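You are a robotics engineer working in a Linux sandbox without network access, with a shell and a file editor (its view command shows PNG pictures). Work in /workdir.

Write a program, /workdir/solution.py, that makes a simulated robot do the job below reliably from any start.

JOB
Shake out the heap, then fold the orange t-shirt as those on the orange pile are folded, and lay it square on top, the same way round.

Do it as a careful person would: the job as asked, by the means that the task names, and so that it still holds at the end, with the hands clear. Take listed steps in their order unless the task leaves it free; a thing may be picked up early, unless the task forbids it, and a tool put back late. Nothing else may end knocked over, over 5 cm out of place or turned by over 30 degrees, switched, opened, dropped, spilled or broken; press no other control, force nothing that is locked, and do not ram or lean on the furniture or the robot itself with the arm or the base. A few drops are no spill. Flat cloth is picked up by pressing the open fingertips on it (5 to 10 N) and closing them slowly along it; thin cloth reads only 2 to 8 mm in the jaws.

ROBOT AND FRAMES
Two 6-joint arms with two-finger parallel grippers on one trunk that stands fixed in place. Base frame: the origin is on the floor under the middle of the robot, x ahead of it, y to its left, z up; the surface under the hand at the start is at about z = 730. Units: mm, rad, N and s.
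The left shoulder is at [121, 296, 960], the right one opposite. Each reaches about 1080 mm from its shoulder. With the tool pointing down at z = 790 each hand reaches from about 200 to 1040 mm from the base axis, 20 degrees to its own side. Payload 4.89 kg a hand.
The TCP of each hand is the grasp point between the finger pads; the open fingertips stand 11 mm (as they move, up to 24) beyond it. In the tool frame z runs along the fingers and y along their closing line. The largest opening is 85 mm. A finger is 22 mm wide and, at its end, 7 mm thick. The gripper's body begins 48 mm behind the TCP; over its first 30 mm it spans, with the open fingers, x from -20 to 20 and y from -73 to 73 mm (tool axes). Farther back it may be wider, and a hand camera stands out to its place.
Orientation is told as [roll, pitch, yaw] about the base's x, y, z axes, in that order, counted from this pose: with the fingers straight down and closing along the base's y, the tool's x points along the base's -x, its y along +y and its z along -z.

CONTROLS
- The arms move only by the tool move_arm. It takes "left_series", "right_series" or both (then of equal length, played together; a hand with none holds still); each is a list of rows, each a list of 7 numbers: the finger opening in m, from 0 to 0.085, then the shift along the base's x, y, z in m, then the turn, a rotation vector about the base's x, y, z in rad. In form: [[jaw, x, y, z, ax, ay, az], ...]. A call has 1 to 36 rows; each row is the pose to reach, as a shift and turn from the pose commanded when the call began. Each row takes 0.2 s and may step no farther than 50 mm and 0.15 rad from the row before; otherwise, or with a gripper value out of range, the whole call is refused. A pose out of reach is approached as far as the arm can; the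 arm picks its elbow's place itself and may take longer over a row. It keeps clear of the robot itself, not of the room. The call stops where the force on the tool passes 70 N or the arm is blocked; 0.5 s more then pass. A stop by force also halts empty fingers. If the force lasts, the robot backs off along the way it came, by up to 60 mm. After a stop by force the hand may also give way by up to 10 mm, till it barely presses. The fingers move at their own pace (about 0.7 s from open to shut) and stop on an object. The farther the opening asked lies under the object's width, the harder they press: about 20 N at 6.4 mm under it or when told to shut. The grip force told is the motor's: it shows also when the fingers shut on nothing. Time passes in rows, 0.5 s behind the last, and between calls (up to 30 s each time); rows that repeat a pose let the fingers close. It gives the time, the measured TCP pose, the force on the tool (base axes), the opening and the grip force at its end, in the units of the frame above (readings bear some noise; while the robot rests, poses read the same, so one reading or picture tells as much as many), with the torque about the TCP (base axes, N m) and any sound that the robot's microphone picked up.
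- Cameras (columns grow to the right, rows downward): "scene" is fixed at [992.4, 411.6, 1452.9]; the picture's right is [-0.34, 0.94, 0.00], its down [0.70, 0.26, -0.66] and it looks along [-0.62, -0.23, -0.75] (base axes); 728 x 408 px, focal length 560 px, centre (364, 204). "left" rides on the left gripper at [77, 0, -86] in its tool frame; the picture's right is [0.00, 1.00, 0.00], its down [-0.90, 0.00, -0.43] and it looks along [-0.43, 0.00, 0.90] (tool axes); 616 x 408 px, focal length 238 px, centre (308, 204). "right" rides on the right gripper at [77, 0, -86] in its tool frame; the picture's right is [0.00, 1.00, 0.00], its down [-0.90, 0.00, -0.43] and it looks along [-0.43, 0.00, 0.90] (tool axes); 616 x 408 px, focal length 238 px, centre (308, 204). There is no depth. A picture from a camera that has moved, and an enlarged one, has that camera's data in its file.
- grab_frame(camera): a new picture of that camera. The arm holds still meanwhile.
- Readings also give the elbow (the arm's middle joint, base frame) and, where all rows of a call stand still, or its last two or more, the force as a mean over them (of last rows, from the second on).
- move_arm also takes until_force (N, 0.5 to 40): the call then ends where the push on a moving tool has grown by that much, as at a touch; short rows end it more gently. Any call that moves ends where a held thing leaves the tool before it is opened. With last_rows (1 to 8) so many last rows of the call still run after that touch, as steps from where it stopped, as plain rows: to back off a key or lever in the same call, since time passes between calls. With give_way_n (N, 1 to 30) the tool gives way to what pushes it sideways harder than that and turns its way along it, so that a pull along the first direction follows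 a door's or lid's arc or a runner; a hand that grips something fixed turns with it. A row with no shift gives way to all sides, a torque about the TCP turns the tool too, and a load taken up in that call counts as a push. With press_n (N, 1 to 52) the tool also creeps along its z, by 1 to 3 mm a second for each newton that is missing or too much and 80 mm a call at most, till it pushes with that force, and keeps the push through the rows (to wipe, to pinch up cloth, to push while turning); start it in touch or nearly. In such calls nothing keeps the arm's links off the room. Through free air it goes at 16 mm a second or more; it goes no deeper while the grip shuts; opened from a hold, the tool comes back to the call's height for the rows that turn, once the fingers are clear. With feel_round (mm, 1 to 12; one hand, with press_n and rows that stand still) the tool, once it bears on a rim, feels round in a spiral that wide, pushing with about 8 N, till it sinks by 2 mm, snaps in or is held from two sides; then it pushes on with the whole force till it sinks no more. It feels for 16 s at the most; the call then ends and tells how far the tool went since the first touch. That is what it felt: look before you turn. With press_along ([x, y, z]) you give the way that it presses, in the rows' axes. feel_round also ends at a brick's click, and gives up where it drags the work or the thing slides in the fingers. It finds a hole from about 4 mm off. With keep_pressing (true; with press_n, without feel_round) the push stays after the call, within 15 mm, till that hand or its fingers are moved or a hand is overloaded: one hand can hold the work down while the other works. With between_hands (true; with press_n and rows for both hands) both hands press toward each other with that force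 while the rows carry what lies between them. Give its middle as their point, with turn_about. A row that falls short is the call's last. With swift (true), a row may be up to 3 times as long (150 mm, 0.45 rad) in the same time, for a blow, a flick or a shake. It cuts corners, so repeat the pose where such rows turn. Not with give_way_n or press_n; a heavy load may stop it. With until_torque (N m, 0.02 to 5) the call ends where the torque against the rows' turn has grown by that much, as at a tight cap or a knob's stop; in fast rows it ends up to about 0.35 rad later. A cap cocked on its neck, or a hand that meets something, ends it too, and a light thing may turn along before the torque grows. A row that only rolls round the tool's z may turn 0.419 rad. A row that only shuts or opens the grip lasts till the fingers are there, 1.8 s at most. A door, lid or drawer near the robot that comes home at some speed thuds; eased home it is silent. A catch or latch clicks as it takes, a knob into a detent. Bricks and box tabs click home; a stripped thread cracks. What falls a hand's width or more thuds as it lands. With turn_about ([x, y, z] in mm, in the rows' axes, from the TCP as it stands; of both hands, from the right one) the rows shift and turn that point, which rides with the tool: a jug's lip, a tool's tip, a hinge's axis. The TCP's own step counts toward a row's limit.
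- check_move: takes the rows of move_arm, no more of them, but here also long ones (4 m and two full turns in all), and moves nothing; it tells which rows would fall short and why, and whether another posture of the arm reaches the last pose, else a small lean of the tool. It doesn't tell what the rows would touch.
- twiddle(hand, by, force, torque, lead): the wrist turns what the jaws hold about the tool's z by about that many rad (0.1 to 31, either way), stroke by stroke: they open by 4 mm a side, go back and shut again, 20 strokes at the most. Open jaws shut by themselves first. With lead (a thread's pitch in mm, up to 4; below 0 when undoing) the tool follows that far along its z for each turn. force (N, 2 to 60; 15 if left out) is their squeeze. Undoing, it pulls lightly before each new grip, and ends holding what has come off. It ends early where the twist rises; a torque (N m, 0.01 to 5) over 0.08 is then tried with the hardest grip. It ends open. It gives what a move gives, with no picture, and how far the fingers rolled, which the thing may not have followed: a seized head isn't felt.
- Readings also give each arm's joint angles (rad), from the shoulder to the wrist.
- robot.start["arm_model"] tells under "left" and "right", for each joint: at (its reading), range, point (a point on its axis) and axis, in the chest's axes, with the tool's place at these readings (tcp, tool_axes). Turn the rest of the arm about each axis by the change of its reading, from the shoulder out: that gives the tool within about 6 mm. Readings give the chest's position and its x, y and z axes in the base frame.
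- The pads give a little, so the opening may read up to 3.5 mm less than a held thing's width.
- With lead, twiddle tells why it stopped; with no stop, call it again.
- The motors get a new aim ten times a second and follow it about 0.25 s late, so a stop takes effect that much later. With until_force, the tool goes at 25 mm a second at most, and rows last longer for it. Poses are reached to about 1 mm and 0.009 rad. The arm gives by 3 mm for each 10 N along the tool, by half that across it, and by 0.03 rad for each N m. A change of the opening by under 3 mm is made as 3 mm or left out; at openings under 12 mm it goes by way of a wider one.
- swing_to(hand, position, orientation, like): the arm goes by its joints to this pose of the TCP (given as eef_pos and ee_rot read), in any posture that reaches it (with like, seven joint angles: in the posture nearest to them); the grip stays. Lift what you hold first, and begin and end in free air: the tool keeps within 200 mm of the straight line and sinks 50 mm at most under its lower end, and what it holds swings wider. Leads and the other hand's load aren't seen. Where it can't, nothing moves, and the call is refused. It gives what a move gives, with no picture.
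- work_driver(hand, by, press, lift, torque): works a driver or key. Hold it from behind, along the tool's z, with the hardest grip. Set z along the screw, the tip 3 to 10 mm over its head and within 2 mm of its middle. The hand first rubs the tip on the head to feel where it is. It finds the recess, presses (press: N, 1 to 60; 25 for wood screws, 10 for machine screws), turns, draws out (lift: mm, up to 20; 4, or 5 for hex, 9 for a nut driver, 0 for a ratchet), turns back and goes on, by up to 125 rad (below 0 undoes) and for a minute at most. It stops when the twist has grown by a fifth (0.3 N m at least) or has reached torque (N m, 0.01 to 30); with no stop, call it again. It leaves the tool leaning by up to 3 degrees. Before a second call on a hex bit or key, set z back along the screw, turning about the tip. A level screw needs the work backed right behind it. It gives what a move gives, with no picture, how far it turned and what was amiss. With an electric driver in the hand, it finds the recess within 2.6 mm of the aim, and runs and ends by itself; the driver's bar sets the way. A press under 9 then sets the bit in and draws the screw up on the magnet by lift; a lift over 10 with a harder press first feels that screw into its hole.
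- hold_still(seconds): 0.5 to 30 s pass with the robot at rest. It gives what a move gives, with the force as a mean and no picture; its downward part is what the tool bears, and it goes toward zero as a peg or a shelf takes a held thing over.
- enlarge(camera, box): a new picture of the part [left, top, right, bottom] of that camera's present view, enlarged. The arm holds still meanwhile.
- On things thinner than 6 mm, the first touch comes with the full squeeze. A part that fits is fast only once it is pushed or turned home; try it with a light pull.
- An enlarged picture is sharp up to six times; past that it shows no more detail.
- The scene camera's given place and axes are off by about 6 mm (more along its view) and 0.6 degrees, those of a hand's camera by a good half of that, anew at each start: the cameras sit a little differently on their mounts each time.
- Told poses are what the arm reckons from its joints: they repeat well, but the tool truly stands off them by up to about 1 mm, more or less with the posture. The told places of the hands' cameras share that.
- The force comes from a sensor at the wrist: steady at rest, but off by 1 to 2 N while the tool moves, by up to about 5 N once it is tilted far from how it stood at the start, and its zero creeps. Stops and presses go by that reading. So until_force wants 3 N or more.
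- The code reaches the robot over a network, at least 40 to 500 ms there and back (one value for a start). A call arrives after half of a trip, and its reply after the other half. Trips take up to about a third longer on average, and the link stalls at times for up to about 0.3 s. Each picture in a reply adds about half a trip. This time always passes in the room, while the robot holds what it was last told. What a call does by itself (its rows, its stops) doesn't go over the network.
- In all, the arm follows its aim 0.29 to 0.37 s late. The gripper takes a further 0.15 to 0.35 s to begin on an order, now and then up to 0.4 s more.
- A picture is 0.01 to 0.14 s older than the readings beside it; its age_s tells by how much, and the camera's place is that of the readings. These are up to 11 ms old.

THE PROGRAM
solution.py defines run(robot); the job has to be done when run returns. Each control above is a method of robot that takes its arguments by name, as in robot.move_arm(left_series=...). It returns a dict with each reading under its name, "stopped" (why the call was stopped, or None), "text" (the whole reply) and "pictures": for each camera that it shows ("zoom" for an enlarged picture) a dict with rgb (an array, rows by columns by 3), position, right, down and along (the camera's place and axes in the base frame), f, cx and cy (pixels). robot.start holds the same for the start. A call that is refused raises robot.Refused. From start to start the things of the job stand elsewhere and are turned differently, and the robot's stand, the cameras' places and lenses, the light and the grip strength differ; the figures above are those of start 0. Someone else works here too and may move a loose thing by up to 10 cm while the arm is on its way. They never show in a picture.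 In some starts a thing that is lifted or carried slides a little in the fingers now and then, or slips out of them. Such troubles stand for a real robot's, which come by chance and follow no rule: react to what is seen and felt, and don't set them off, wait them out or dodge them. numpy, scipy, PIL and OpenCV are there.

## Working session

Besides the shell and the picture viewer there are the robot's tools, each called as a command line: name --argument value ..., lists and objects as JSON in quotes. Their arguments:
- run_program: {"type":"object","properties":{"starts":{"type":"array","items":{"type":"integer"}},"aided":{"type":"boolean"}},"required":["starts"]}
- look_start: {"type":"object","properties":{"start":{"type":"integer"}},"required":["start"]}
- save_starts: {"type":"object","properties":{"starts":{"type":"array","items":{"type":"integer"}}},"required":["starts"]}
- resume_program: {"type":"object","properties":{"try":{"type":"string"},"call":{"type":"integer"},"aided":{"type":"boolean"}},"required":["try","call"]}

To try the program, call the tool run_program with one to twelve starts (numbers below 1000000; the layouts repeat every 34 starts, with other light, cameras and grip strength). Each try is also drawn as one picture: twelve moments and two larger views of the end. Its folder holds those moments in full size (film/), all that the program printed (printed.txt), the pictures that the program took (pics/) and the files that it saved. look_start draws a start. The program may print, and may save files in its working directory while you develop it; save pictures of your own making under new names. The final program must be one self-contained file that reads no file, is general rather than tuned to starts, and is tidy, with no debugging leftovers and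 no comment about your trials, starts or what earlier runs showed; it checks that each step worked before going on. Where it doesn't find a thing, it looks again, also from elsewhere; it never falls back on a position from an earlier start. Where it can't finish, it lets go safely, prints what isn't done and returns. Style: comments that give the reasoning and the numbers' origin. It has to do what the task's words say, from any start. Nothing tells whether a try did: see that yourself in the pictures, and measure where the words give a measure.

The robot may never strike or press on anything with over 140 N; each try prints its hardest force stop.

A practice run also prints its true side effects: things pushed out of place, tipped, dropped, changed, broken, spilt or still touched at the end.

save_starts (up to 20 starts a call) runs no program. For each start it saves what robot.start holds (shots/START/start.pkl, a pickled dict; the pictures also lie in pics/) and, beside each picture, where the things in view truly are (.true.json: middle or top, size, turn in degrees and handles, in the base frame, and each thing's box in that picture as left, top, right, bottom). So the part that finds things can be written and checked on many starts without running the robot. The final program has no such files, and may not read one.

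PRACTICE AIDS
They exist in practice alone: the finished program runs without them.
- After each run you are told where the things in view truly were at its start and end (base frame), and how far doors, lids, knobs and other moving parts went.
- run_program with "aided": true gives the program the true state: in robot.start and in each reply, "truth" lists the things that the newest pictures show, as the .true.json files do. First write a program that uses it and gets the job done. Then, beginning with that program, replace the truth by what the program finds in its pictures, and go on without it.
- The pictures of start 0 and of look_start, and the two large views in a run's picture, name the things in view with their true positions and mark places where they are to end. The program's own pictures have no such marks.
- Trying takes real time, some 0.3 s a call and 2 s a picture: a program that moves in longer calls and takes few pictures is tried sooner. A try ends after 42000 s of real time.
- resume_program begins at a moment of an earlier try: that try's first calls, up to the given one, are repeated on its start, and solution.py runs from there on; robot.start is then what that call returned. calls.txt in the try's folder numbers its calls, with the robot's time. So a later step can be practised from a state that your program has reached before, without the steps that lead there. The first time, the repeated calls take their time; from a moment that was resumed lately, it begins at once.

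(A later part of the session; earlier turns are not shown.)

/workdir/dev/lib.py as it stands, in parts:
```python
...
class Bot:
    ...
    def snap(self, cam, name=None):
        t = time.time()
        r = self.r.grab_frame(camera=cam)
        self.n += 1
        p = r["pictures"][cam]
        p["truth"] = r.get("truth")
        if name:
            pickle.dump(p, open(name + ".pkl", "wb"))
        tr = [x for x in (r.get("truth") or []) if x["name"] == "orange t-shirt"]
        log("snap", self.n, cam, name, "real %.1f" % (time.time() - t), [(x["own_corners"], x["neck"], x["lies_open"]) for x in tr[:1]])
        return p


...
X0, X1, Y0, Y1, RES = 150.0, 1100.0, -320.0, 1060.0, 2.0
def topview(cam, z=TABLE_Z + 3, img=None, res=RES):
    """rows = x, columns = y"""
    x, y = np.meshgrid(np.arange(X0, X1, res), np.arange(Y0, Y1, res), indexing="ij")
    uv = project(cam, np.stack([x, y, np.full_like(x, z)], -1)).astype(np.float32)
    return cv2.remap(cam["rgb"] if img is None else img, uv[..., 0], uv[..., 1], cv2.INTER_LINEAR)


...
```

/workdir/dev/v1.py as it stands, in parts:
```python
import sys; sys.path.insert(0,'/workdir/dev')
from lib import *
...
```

run_program --starts '[0,1,3,5,8,10]' --aided true

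```text
start 0: the program ran to its end; ended at 60 s after 26 calls; force stops 0; side effects: none; picture: runs/005_start0/film.png
truly, at the start (base frame, mm): orange t-shirt middle [652.0, 344.0, 763.0], its own corners (two of the hem, then the upper outer ends) [[647.0, 300.0, 731.0], [641.0, 355.0, 732.0], [646.0, 460.0, 731.0], [715.0, 317.0, 733.0]], the middle of its top edge [649.0, 377.0, 782.0], 18% lying open; folded orange t-shirt middle [588.0, -11.0, 761.0], turned -98.0 degrees; folded orange t-shirt middle [598.0, -15.0, 740.0], turned -100.0 degrees; round brush middle [409.0, 679.0, 781.0], turned -91.0 degrees; rod oil bottle middle [409.0, 729.0, 786.0], turned -91.0 degrees; sheet cleaner bottle middle [410.0, 783.0, 789.0], turned -91.0 degrees; caddy middle [410.0, 757.0, 746.0], turned -91.0 degrees
truly, at the end (base frame, mm): orange t-shirt middle [777.0, 341.0, 747.0], its own corners (two of the hem, then the upper outer ends) [[774.0, 302.0, 741.0], [937.0, 273.0, 739.0], [707.0, 304.0, 750.0], [578.0, 383.0, 731.0]], the middle of its top edge [644.0, 298.0, 756.0], 33% lying open; folded orange t-shirt middle [588.0, -11.0, 761.0], turned -98.0 degrees; folded orange t-shirt middle [598.0, -15.0, 740.0], turned -100.0 degrees

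start 1: the program ran to its end; ended at 65 s after 26 calls; force stops 0; side effects: none; picture: runs/005_start1/film.png
truly, at the start (base frame, mm): orange t-shirt middle [650.0, 403.0, 764.0], its own corners (two of the hem, then the upper outer ends) [[720.0, 410.0, 732.0], [663.0, 399.0, 731.0], [616.0, 499.0, 731.0], [702.0, 326.0, 731.0]], the middle of its top edge [560.0, 425.0, 732.0], 20% lying open; folded orange t-shirt middle [606.0, 75.0, 761.0], turned -84.0 degrees; folded orange t-shirt middle [618.0, 83.0, 740.0], turned -87.0 degrees; round brush middle [392.0, 777.0, 781.0], turned -115.0 degrees; rod oil bottle middle [413.0, 822.0, 786.0], turned -115.0 degrees; sheet cleaner bottle middle [436.0, 871.0, 789.0], turned -115.0 degrees; caddy middle [425.0, 847.0, 746.0], turned -115.0 degrees; glue stick middle [458.0, 918.0, 778.0], turned -115.0 degrees
truly, at the end (base frame, mm): orange t-shirt middle [689.0, 419.0, 740.0], its own corners (two of the hem, then the upper outer ends) [[712.0, 374.0, 731.0], [547.0, 505.0, 731.0], [479.0, 349.0, 737.0], [940.0, 410.0, 757.0]], the middle of its top edge [701.0, 472.0, 748.0], 43% lying open; folded orange t-shirt middle [606.0, 75.0, 761.0], turned -84.0 degrees

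start 3: the program ran to its end; ended at 64 s after 26 calls; force stops 0; side effects: none; picture: runs/005_start3/film.png
truly, at the start (base frame, mm): orange t-shirt middle [660.0, 418.0, 764.0], its own corners (two of the hem, then the upper outer ends) [[590.0, 410.0, 732.0], [647.0, 421.0, 731.0], [694.0, 321.0, 731.0], [608.0, 494.0, 731.0]], the middle of its top edge [750.0, 395.0, 732.0], 20% lying open; folded orange t-shirt middle [589.0, 0.0, 761.0], turned -89.0 degrees; round brush middle [467.0, 785.0, 781.0], turned -102.0 degrees; folded orange t-shirt middle [599.0, 4.0, 740.0], turned -92.0 degrees; rod oil bottle middle [477.0, 834.0, 786.0], turned -102.0 degrees; sheet cleaner bottle middle [489.0, 887.0, 789.0], turned -102.0 degrees; caddy middle [483.0, 862.0, 746.0], turned -102.0 degrees; glue stick middle [499.0, 938.0, 778.0], turned -102.0 degrees; tray middle [690.0, 890.0, 745.0], turned -90.0 degrees; towel middle [720.0, 895.0, 753.0], its own corners [[709.0, 906.0, 735.0], [659.0, 794.0, 739.0], [746.0, 815.0, 735.0], [771.0, 1014.0, 735.0]], 27% lying open
truly, at the end (base frame, mm): orange t-shirt middle [785.0, 386.0, 746.0], its own corners (two of the hem, then the upper outer ends) [[559.0, 365.0, 732.0], [670.0, 415.0, 773.0], [930.0, 369.0, 751.0], [663.0, 463.0, 748.0]], the middle of its top edge [871.0, 404.0, 758.0], 37% lying open; folded orange t-shirt middle [589.0, 0.0, 761.0], turned -89.0 degrees; folded orange t-shirt middle [599.0, 4.0, 740.0], turned -92.0 degrees

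start 5: the program ran to its end; ended at 62 s after 26 calls; force stops 0; side effects: none; picture: runs/005_start5/film.png
truly, at the start (base frame, mm): orange t-shirt middle [658.0, 426.0, 763.0], its own corners (two of the hem, then the upper outer ends) [[663.0, 471.0, 731.0], [669.0, 415.0, 732.0], [664.0, 310.0, 731.0], [595.0, 453.0, 733.0]], the middle of its top edge [661.0, 393.0, 782.0], 18% lying open; round brush middle [493.0, 692.0, 781.0], turned -97.0 degrees; rod oil bottle middle [500.0, 741.0, 786.0], turned -97.0 degrees; sheet cleaner bottle middle [506.0, 795.0, 789.0], turned -97.0 degrees; caddy middle [503.0, 769.0, 746.0], turned -97.0 degrees; folded orange t-shirt middle [583.0, 24.0, 761.0], turned -105.0 degrees; folded orange t-shirt middle [592.0, 25.0, 740.0], turned -108.0 degrees; glue stick middle [513.0, 847.0, 778.0], turned -97.0 degrees
truly, at the end (base frame, mm): orange t-shirt middle [723.0, 379.0, 743.0], its own corners (two of the hem, then the upper outer ends) [[496.0, 341.0, 743.0], [731.0, 351.0, 731.0], [980.0, 375.0, 746.0], [524.0, 368.0, 745.0]], the middle of its top edge [749.0, 419.0, 757.0], 33% lying open; folded orange t-shirt middle [583.0, 24.0, 761.0], turned -105.0 degrees; folded orange t-shirt middle [592.0, 25.0, 740.0], turned -108.0 degrees

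start 8: the program ran to its end; ended at 70 s after 26 calls; force stops 0; side effects: none; picture: runs/005_start8/film.png
truly, at the start (base frame, mm): orange t-shirt middle [658.0, 426.0, 763.0], its own corners (two of the hem, then the upper outer ends) [[663.0, 470.0, 731.0], [669.0, 415.0, 732.0], [664.0, 310.0, 731.0], [595.0, 453.0, 733.0]], the middle of its top edge [661.0, 393.0, 782.0], 18% lying open; folded orange t-shirt middle [582.0, 13.0, 761.0], turned -84.0 degrees; folded orange t-shirt middle [593.0, 21.0, 740.0], turned -86.0 degrees; round brush middle [400.0, 676.0, 781.0], turned -108.0 degrees; rod oil bottle middle [415.0, 724.0, 786.0], turned -108.0 degrees; sheet cleaner bottle middle [431.0, 775.0, 789.0], turned -108.0 degrees; caddy middle [423.0, 751.0, 746.0], turned -108.0 degrees; glue stick middle [447.0, 825.0, 778.0], turned -108.0 degrees
truly, at the end (base frame, mm): orange t-shirt middle [685.0, 404.0, 740.0], its own corners (two of the hem, then the upper outer ends) [[477.0, 339.0, 732.0], [626.0, 328.0, 742.0], [954.0, 391.0, 731.0], [484.0, 438.0, 744.0]], the middle of its top edge [709.0, 324.0, 739.0], 46% lying open; folded orange t-shirt middle [582.0, 13.0, 761.0], turned -84.0 degrees; folded orange t-shirt middle [593.0, 21.0, 740.0], turned -86.0 degrees

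start 10: the program ran to its end; ended at 77 s after 26 calls; force stops 0; side effects: none; picture: runs/005_start10/film.png
truly, at the start (base frame, mm): orange t-shirt middle [652.0, 444.0, 763.0], its own corners (two of the hem, then the upper outer ends) [[647.0, 400.0, 731.0], [641.0, 455.0, 732.0], [646.0, 560.0, 731.0], [715.0, 417.0, 733.0]], the middle of its top edge [649.0, 477.0, 782.0], 18% lying open; round brush middle [372.0, 762.0, 781.0], turned -103.0 degrees; rod oil bottle middle [384.0, 811.0, 786.0], turned -103.0 degrees; sheet cleaner bottle middle [396.0, 863.0, 789.0], turned -103.0 degrees; caddy middle [390.0, 838.0, 746.0], turned -103.0 degrees; folded orange t-shirt middle [583.0, 38.0, 761.0], turned -94.0 degrees; glue stick middle [408.0, 914.0, 778.0], turned -103.0 degrees; folded orange t-shirt middle [593.0, 37.0, 740.0], turned -96.0 degrees
truly, at the end (base frame, mm): orange t-shirt middle [683.0, 405.0, 744.0], its own corners (two of the hem, then the upper outer ends) [[468.0, 450.0, 733.0], [677.0, 406.0, 732.0], [941.0, 413.0, 746.0], [478.0, 332.0, 748.0]], the middle of its top edge [705.0, 452.0, 750.0], 39% lying open; folded orange t-shirt middle [583.0, 38.0, 761.0], turned -94.0 degrees; folded orange t-shirt middle [593.0, 37.0, 740.0], turned -96.0 degrees
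```

```bash
cd /workdir; ls runs; cat runs/005_start0/log.txt | cut -c1-220
```

```text
003_start0
004_start1
004_start11
004_start12
004_start13
004_start17
004_start2
004_start25
004_start28
004_start32
004_start33
004_start6
004_start7
005_start0
005_start1
005_start10
005_start3
005_start5
005_start8
variant 0 {'c': [588.0, -11.0, 761.0], 'yaw': -98.0, 'x0': 220, 'yc': 344.0} 319.0
call 1 t=2.3 real 5.5 None l [670.2, 318.5, 1229.7] o=85.3 F=[0.2, -0.8, -1.1] r [419.7, -20.4, 1150.2] o=85.3 F=[0.3, -1.3, 0.6]
snap 2 left top0 real 1.4 [([[647.0, 300.0, 731.0], [641.0, 355.0, 732.0], [646.0, 460.0, 731.0], [715.0, 317.0, 733.0]], [649.0, 377.0, 782.0], 0.18)]
tip [638. 464.] [0.36455698 0.93118108] area 18076.0
call 3 t=5.1 real 37.0 None l [630.7, 447.3, 759.8] o=39.7 F=[0.1, -0.1, 0.5]
call 4 t=8.5 real 191.6 None l [632.4, 447.3, 756.8] o=5.2 F=[1.5, -1.3, 6.4]
call 5 t=13.4 real 178.6 None l [388.7, 318.4, 1416.8] o=4.8 F=[0.6, -0.2, -0.5]
snap 6 right hang0 real 10.7 [([[343.0, 333.0, 936.0], [421.0, 295.0, 1103.0], [407.0, 326.0, 1389.0], [383.0, 282.0, 998.0]], [391.0, 315.0, 1248.0], 0.09)]
snap 7 left hangl0 real 13.0 [([[341.0, 332.0, 936.0], [420.0, 296.0, 1102.0], [407.0, 326.0, 1389.0], [381.0, 279.0, 998.0]], [390.0, 315.0, 1248.0], 0.09)]
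call 8 t=17.7 real 135.2 None l [938.3, 318.8, 761.3] o=4.8 F=[0.3, -0.5, 1.1]
call 9 t=20.7 real 35.7 None l [669.0, 318.7, 1227.1] o=84.8 F=[0.6, -0.4, -1.0]
snap 10 left top1 real 1.9 [([[513.0, 367.0, 732.0], [707.0, 301.0, 732.0], [956.0, 323.0, 732.0], [564.0, 291.0, 731.0]], [805.0, 274.0, 732.0], 0.36)]
tip [496. 338.] [-0.97840018  0.20671981] area 41708.0
call 11 t=23.4 real 16.6 None l [512.0, 334.2, 756.7] o=40.3 F=[0.2, 0.0, 1.0]
call 12 t=26.7 real 60.7 None l [512.8, 334.4, 756.9] o=4.8 F=[0.6, 0.9, 8.7]
call 13 t=31.6 real 93.7 None l [388.9, 319.1, 1417.3] o=4.8 F=[0.1, -0.6, -0.8]
snap 14 right hang1 real 3.6 [([[378.0, 315.0, 1366.0], [377.0, 328.0, 1140.0], [493.0, 362.0, 968.0], [351.0, 287.0, 1133.0]], [458.0, 282.0, 1046.0], 0.11)]
snap 15 left hangl1 real 5.1 [([[379.0, 315.0, 1366.0], [381.0, 323.0, 1139.0], [499.0, 361.0, 969.0], [357.0, 289.0, 1131.0]], [464.0, 280.0, 1047.0], 0.11)]
call 16 t=35.7 real 58.4 None l [938.9, 318.3, 764.6] o=4.8 F=[-1.0, 0.0, 3.9]
call 17 t=39.2 real 60.4 None l [669.6, 318.7, 1228.2] o=85.3 F=[-0.4, -1.3, -1.1]
snap 18 left top2 real 1.6 [([[931.0, 303.0, 749.0], [748.0, 354.0, 773.0], [660.0, 368.0, 733.0], [715.0, 341.0, 792.0]], [665.0, 271.0, 732.0], 0.29)]
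tip [746. 390.] [-0.99207827  0.12562127] area 16020.0
call 19 t=41.7 real 17.7 None l [764.2, 387.5, 762.5] o=40.7 F=[-1.8, -0.8, 11.5]
call 20 t=45.3 real 86.0 None l [764.5, 387.0, 764.2] o=4.4 F=[0.7, -0.3, 6.9]
call 21 t=50.5 real 113.7 None l [388.6, 319.6, 1416.3] o=4.0 F=[-0.1, -0.2, -0.5]
snap 22 right hang2 real 4.4 [([[411.0, 316.0, 1168.0], [382.0, 293.0, 1365.0], [359.0, 288.0, 1156.0], [398.0, 383.0, 985.0]], [383.0, 276.0, 1064.0], 0.13)]
snap 23 left hangl2 real 5.6 [([[413.0, 318.0, 1168.0], [382.0, 293.0, 1365.0], [361.0, 288.0, 1156.0], [399.0, 385.0, 986.0]], [386.0, 277.0, 1064.0], 0.13)]
call 24 t=54.6 real 77.0 None l [938.6, 319.5, 764.1] o=4.0 F=[-1.2, -0.4, 5.8]
call 25 t=59.3 real 68.0 None l [669.5, 319.8, 1225.2] o=85.3 F=[0.3, -1.4, -0.8]
snap 26 left top3 real 1.9 [([[774.0, 302.0, 741.0], [937.0, 273.0, 739.0], [707.0, 304.0, 750.0], [578.0, 383.0, 731.0]], [644.0, 298.0, 756.0], 0.33)]
```

```bash
cd /workdir; cat > dev/tv.py <<'E'
import sys; sys.path.insert(0,'/workdir/dev')
from lib import *
import os
def tv(f, box=(220,1040,80,680), res=2.0, z=738, marks=True):
    c=pickle.load(open(f,'rb'))
    t=topview(c,z,res=res)
    def px(p): return (int((p[1]-Y0)/res),int((p[0]-X0)/res))
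    tr=[x for x in (c.get('truth') or []) if x['name']=='orange t-shirt']
    if tr and marks:
        for p,col in zip(tr[0]['own_corners']+[tr[0]['neck']],[(255,0,255),(255,0,255),(0,255,255),(0,255,255),(0,0,255)]):
            cv2.circle(t,px(p),5,col,1)
    t=t[int((box[0]-X0)/res):int((box[1]-X0)/res),int((box[2]-Y0)/res):int((box[3]-Y0)/res)].copy()
    cv2.putText(t,f.split('start')[-1][:-4]+(' %.2f'%tr[0]['lies_open'] if tr else ''),(5,15),0,0.5,(255,255,0),1)
    return t
def grid(ims,cols,out='/workdir/view/a.png'):
    H=max(i.shape[0] for i in ims); W=max(i.shape[1] for i in ims)
    rows=(len(ims)+cols-1)//cols
    o=np.zeros((rows*H,cols*W,3),np.uint8)
    for k,i in enumerate(ims):
        o[k//cols*H:k//cols*H+i.shape[0],k%cols*W:k%cols*W+i.shape[1]]=i
    Image.fromarray(o).save(out)
E
python3 - <<'E'
import sys; sys.path.insert(0,'/workdir/dev')
from tv import *
grid([tv(f'runs/005_start{s}/top{k}.pkl',box=(400,1040,170,600),res=1.8) for k in (1,2,3) for s in (0,1,3,5,8,10)],6)
ims=[]
for k in (0,1,2):
    for s in (0,1,3,5,8,10):
        c=pickle.load(open(f'runs/005_start{s}/hang{k}.pkl','rb'))
        ims.append(c['rgb'][::-1,::-1][:,190:420].copy())
grid(ims,6,'view/b.png')
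E
grep -h "^snap.*hangl" runs/005*/log.txt | cut -c1-200
```

```text
snap 7 left hangl0 real 13.0 [([[341.0, 332.0, 936.0], [420.0, 296.0, 1102.0], [407.0, 326.0, 1389.0], [381.0, 279.0, 998.0]], [390.0, 315.0, 1248.0], 0.09)]
snap 15 left hangl1 real 5.1 [([[379.0, 315.0, 1366.0], [381.0, 323.0, 1139.0], [499.0, 361.0, 969.0], [357.0, 289.0, 1131.0]], [464.0, 280.0, 1047.0], 0.11)]
snap 23 left hangl2 real 5.6 [([[413.0, 318.0, 1168.0], [382.0, 293.0, 1365.0], [361.0, 288.0, 1156.0], [399.0, 385.0, 986.0]], [386.0, 277.0, 1064.0], 0.13)]
snap 7 left hangl0 real 4.0 [([[367.0, 352.0, 1146.0], [429.0, 448.0, 977.0], [426.0, 390.0, 990.0], [403.0, 369.0, 1354.0]], [336.0, 432.0, 1188.0], 0.11)]
snap 15 left hangl1 real 3.5 [([[400.0, 470.0, 1085.0], [384.0, 447.0, 1314.0], [365.0, 424.0, 1221.0], [432.0, 397.0, 987.0]], [354.0, 333.0, 1118.0], 0.13)]
snap 23 left hangl2 real 3.1 [([[390.0, 335.0, 1059.0], [449.0, 452.0, 894.0], [355.0, 376.0, 916.0], [381.0, 404.0, 1399.0]], [357.0, 475.0, 1154.0], 0.13)]
snap 7 left hangl0 real 7.3 [([[372.0, 378.0, 898.0], [403.0, 418.0, 1050.0], [399.0, 409.0, 1380.0], [411.0, 355.0, 944.0]], [335.0, 356.0, 1186.0], 0.11)]
snap 15 left hangl1 real 9.1 [([[394.0, 404.0, 1396.0], [374.0, 343.0, 1149.0], [375.0, 478.0, 897.0], [456.0, 375.0, 1048.0]], [400.0, 329.0, 960.0], 0.12)]
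snap 23 left hangl2 real 7.1 [([[405.0, 477.0, 888.0], [398.0, 341.0, 1052.0], [389.0, 404.0, 1398.0], [329.0, 373.0, 916.0]], [375.0, 462.0, 1154.0], 0.11)]
snap 7 left hangl0 real 3.3 [([[308.0, 331.0, 1010.0], [381.0, 335.0, 1160.0], [391.0, 352.0, 1354.0], [410.0, 371.0, 1080.0]], [399.0, 347.0, 1329.0], 0.1)]
snap 15 left hangl1 real 2.3 [([[370.0, 378.0, 1398.0], [330.0, 379.0, 1132.0], [472.0, 369.0, 918.0], [443.0, 430.0, 1076.0]], [397.0, 382.0, 972.0], 0.1)]
snap 23 left hangl2 real 2.4 [([[415.0, 348.0, 945.0], [344.0, 382.0, 1079.0], [402.0, 372.0, 1361.0], [390.0, 428.0, 1038.0]], [356.0, 371.0, 1285.0], 0.1)]
snap 7 left hangl0 real 9.3 [([[441.0, 377.0, 929.0], [361.0, 434.0, 1092.0], [390.0, 386.0, 1400.0], [465.0, 381.0, 980.0]], [408.0, 323.0, 1219.0], 0.11)]
snap 15 left hangl1 real 2.8 [([[386.0, 385.0, 1405.0], [438.0, 326.0, 1130.0], [389.0, 365.0, 914.0], [475.0, 413.0, 1073.0]], [384.0, 400.0, 967.0], 0.1)]
snap 23 left hangl2 real 4.1 [([[443.0, 342.0, 909.0], [464.0, 323.0, 1075.0], [386.0, 386.0, 1401.0], [392.0, 365.0, 949.0]], [331.0, 361.0, 1187.0], 0.1)]
snap 7 left hangl0 real 22.3 [([[422.0, 344.0, 899.0], [319.0, 427.0, 1062.0], [388.0, 381.0, 1386.0], [422.0, 429.0, 955.0]], [472.0, 429.0, 1202.0], 0.1)]
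snap 15 left hangl1 real 8.5 [([[398.0, 385.0, 1397.0], [446.0, 415.0, 1113.0], [408.0, 350.0, 890.0], [322.0, 387.0, 1060.0]], [387.0, 335.0, 961.0], 0.09)]
snap 23 left hangl2 real 9.1 [([[468.0, 349.0, 885.0], [398.0, 328.0, 1047.0], [395.0, 385.0, 1392.0], [366.0, 385.0, 924.0]], [343.0, 328.0, 1165.0], 0.12)]
```

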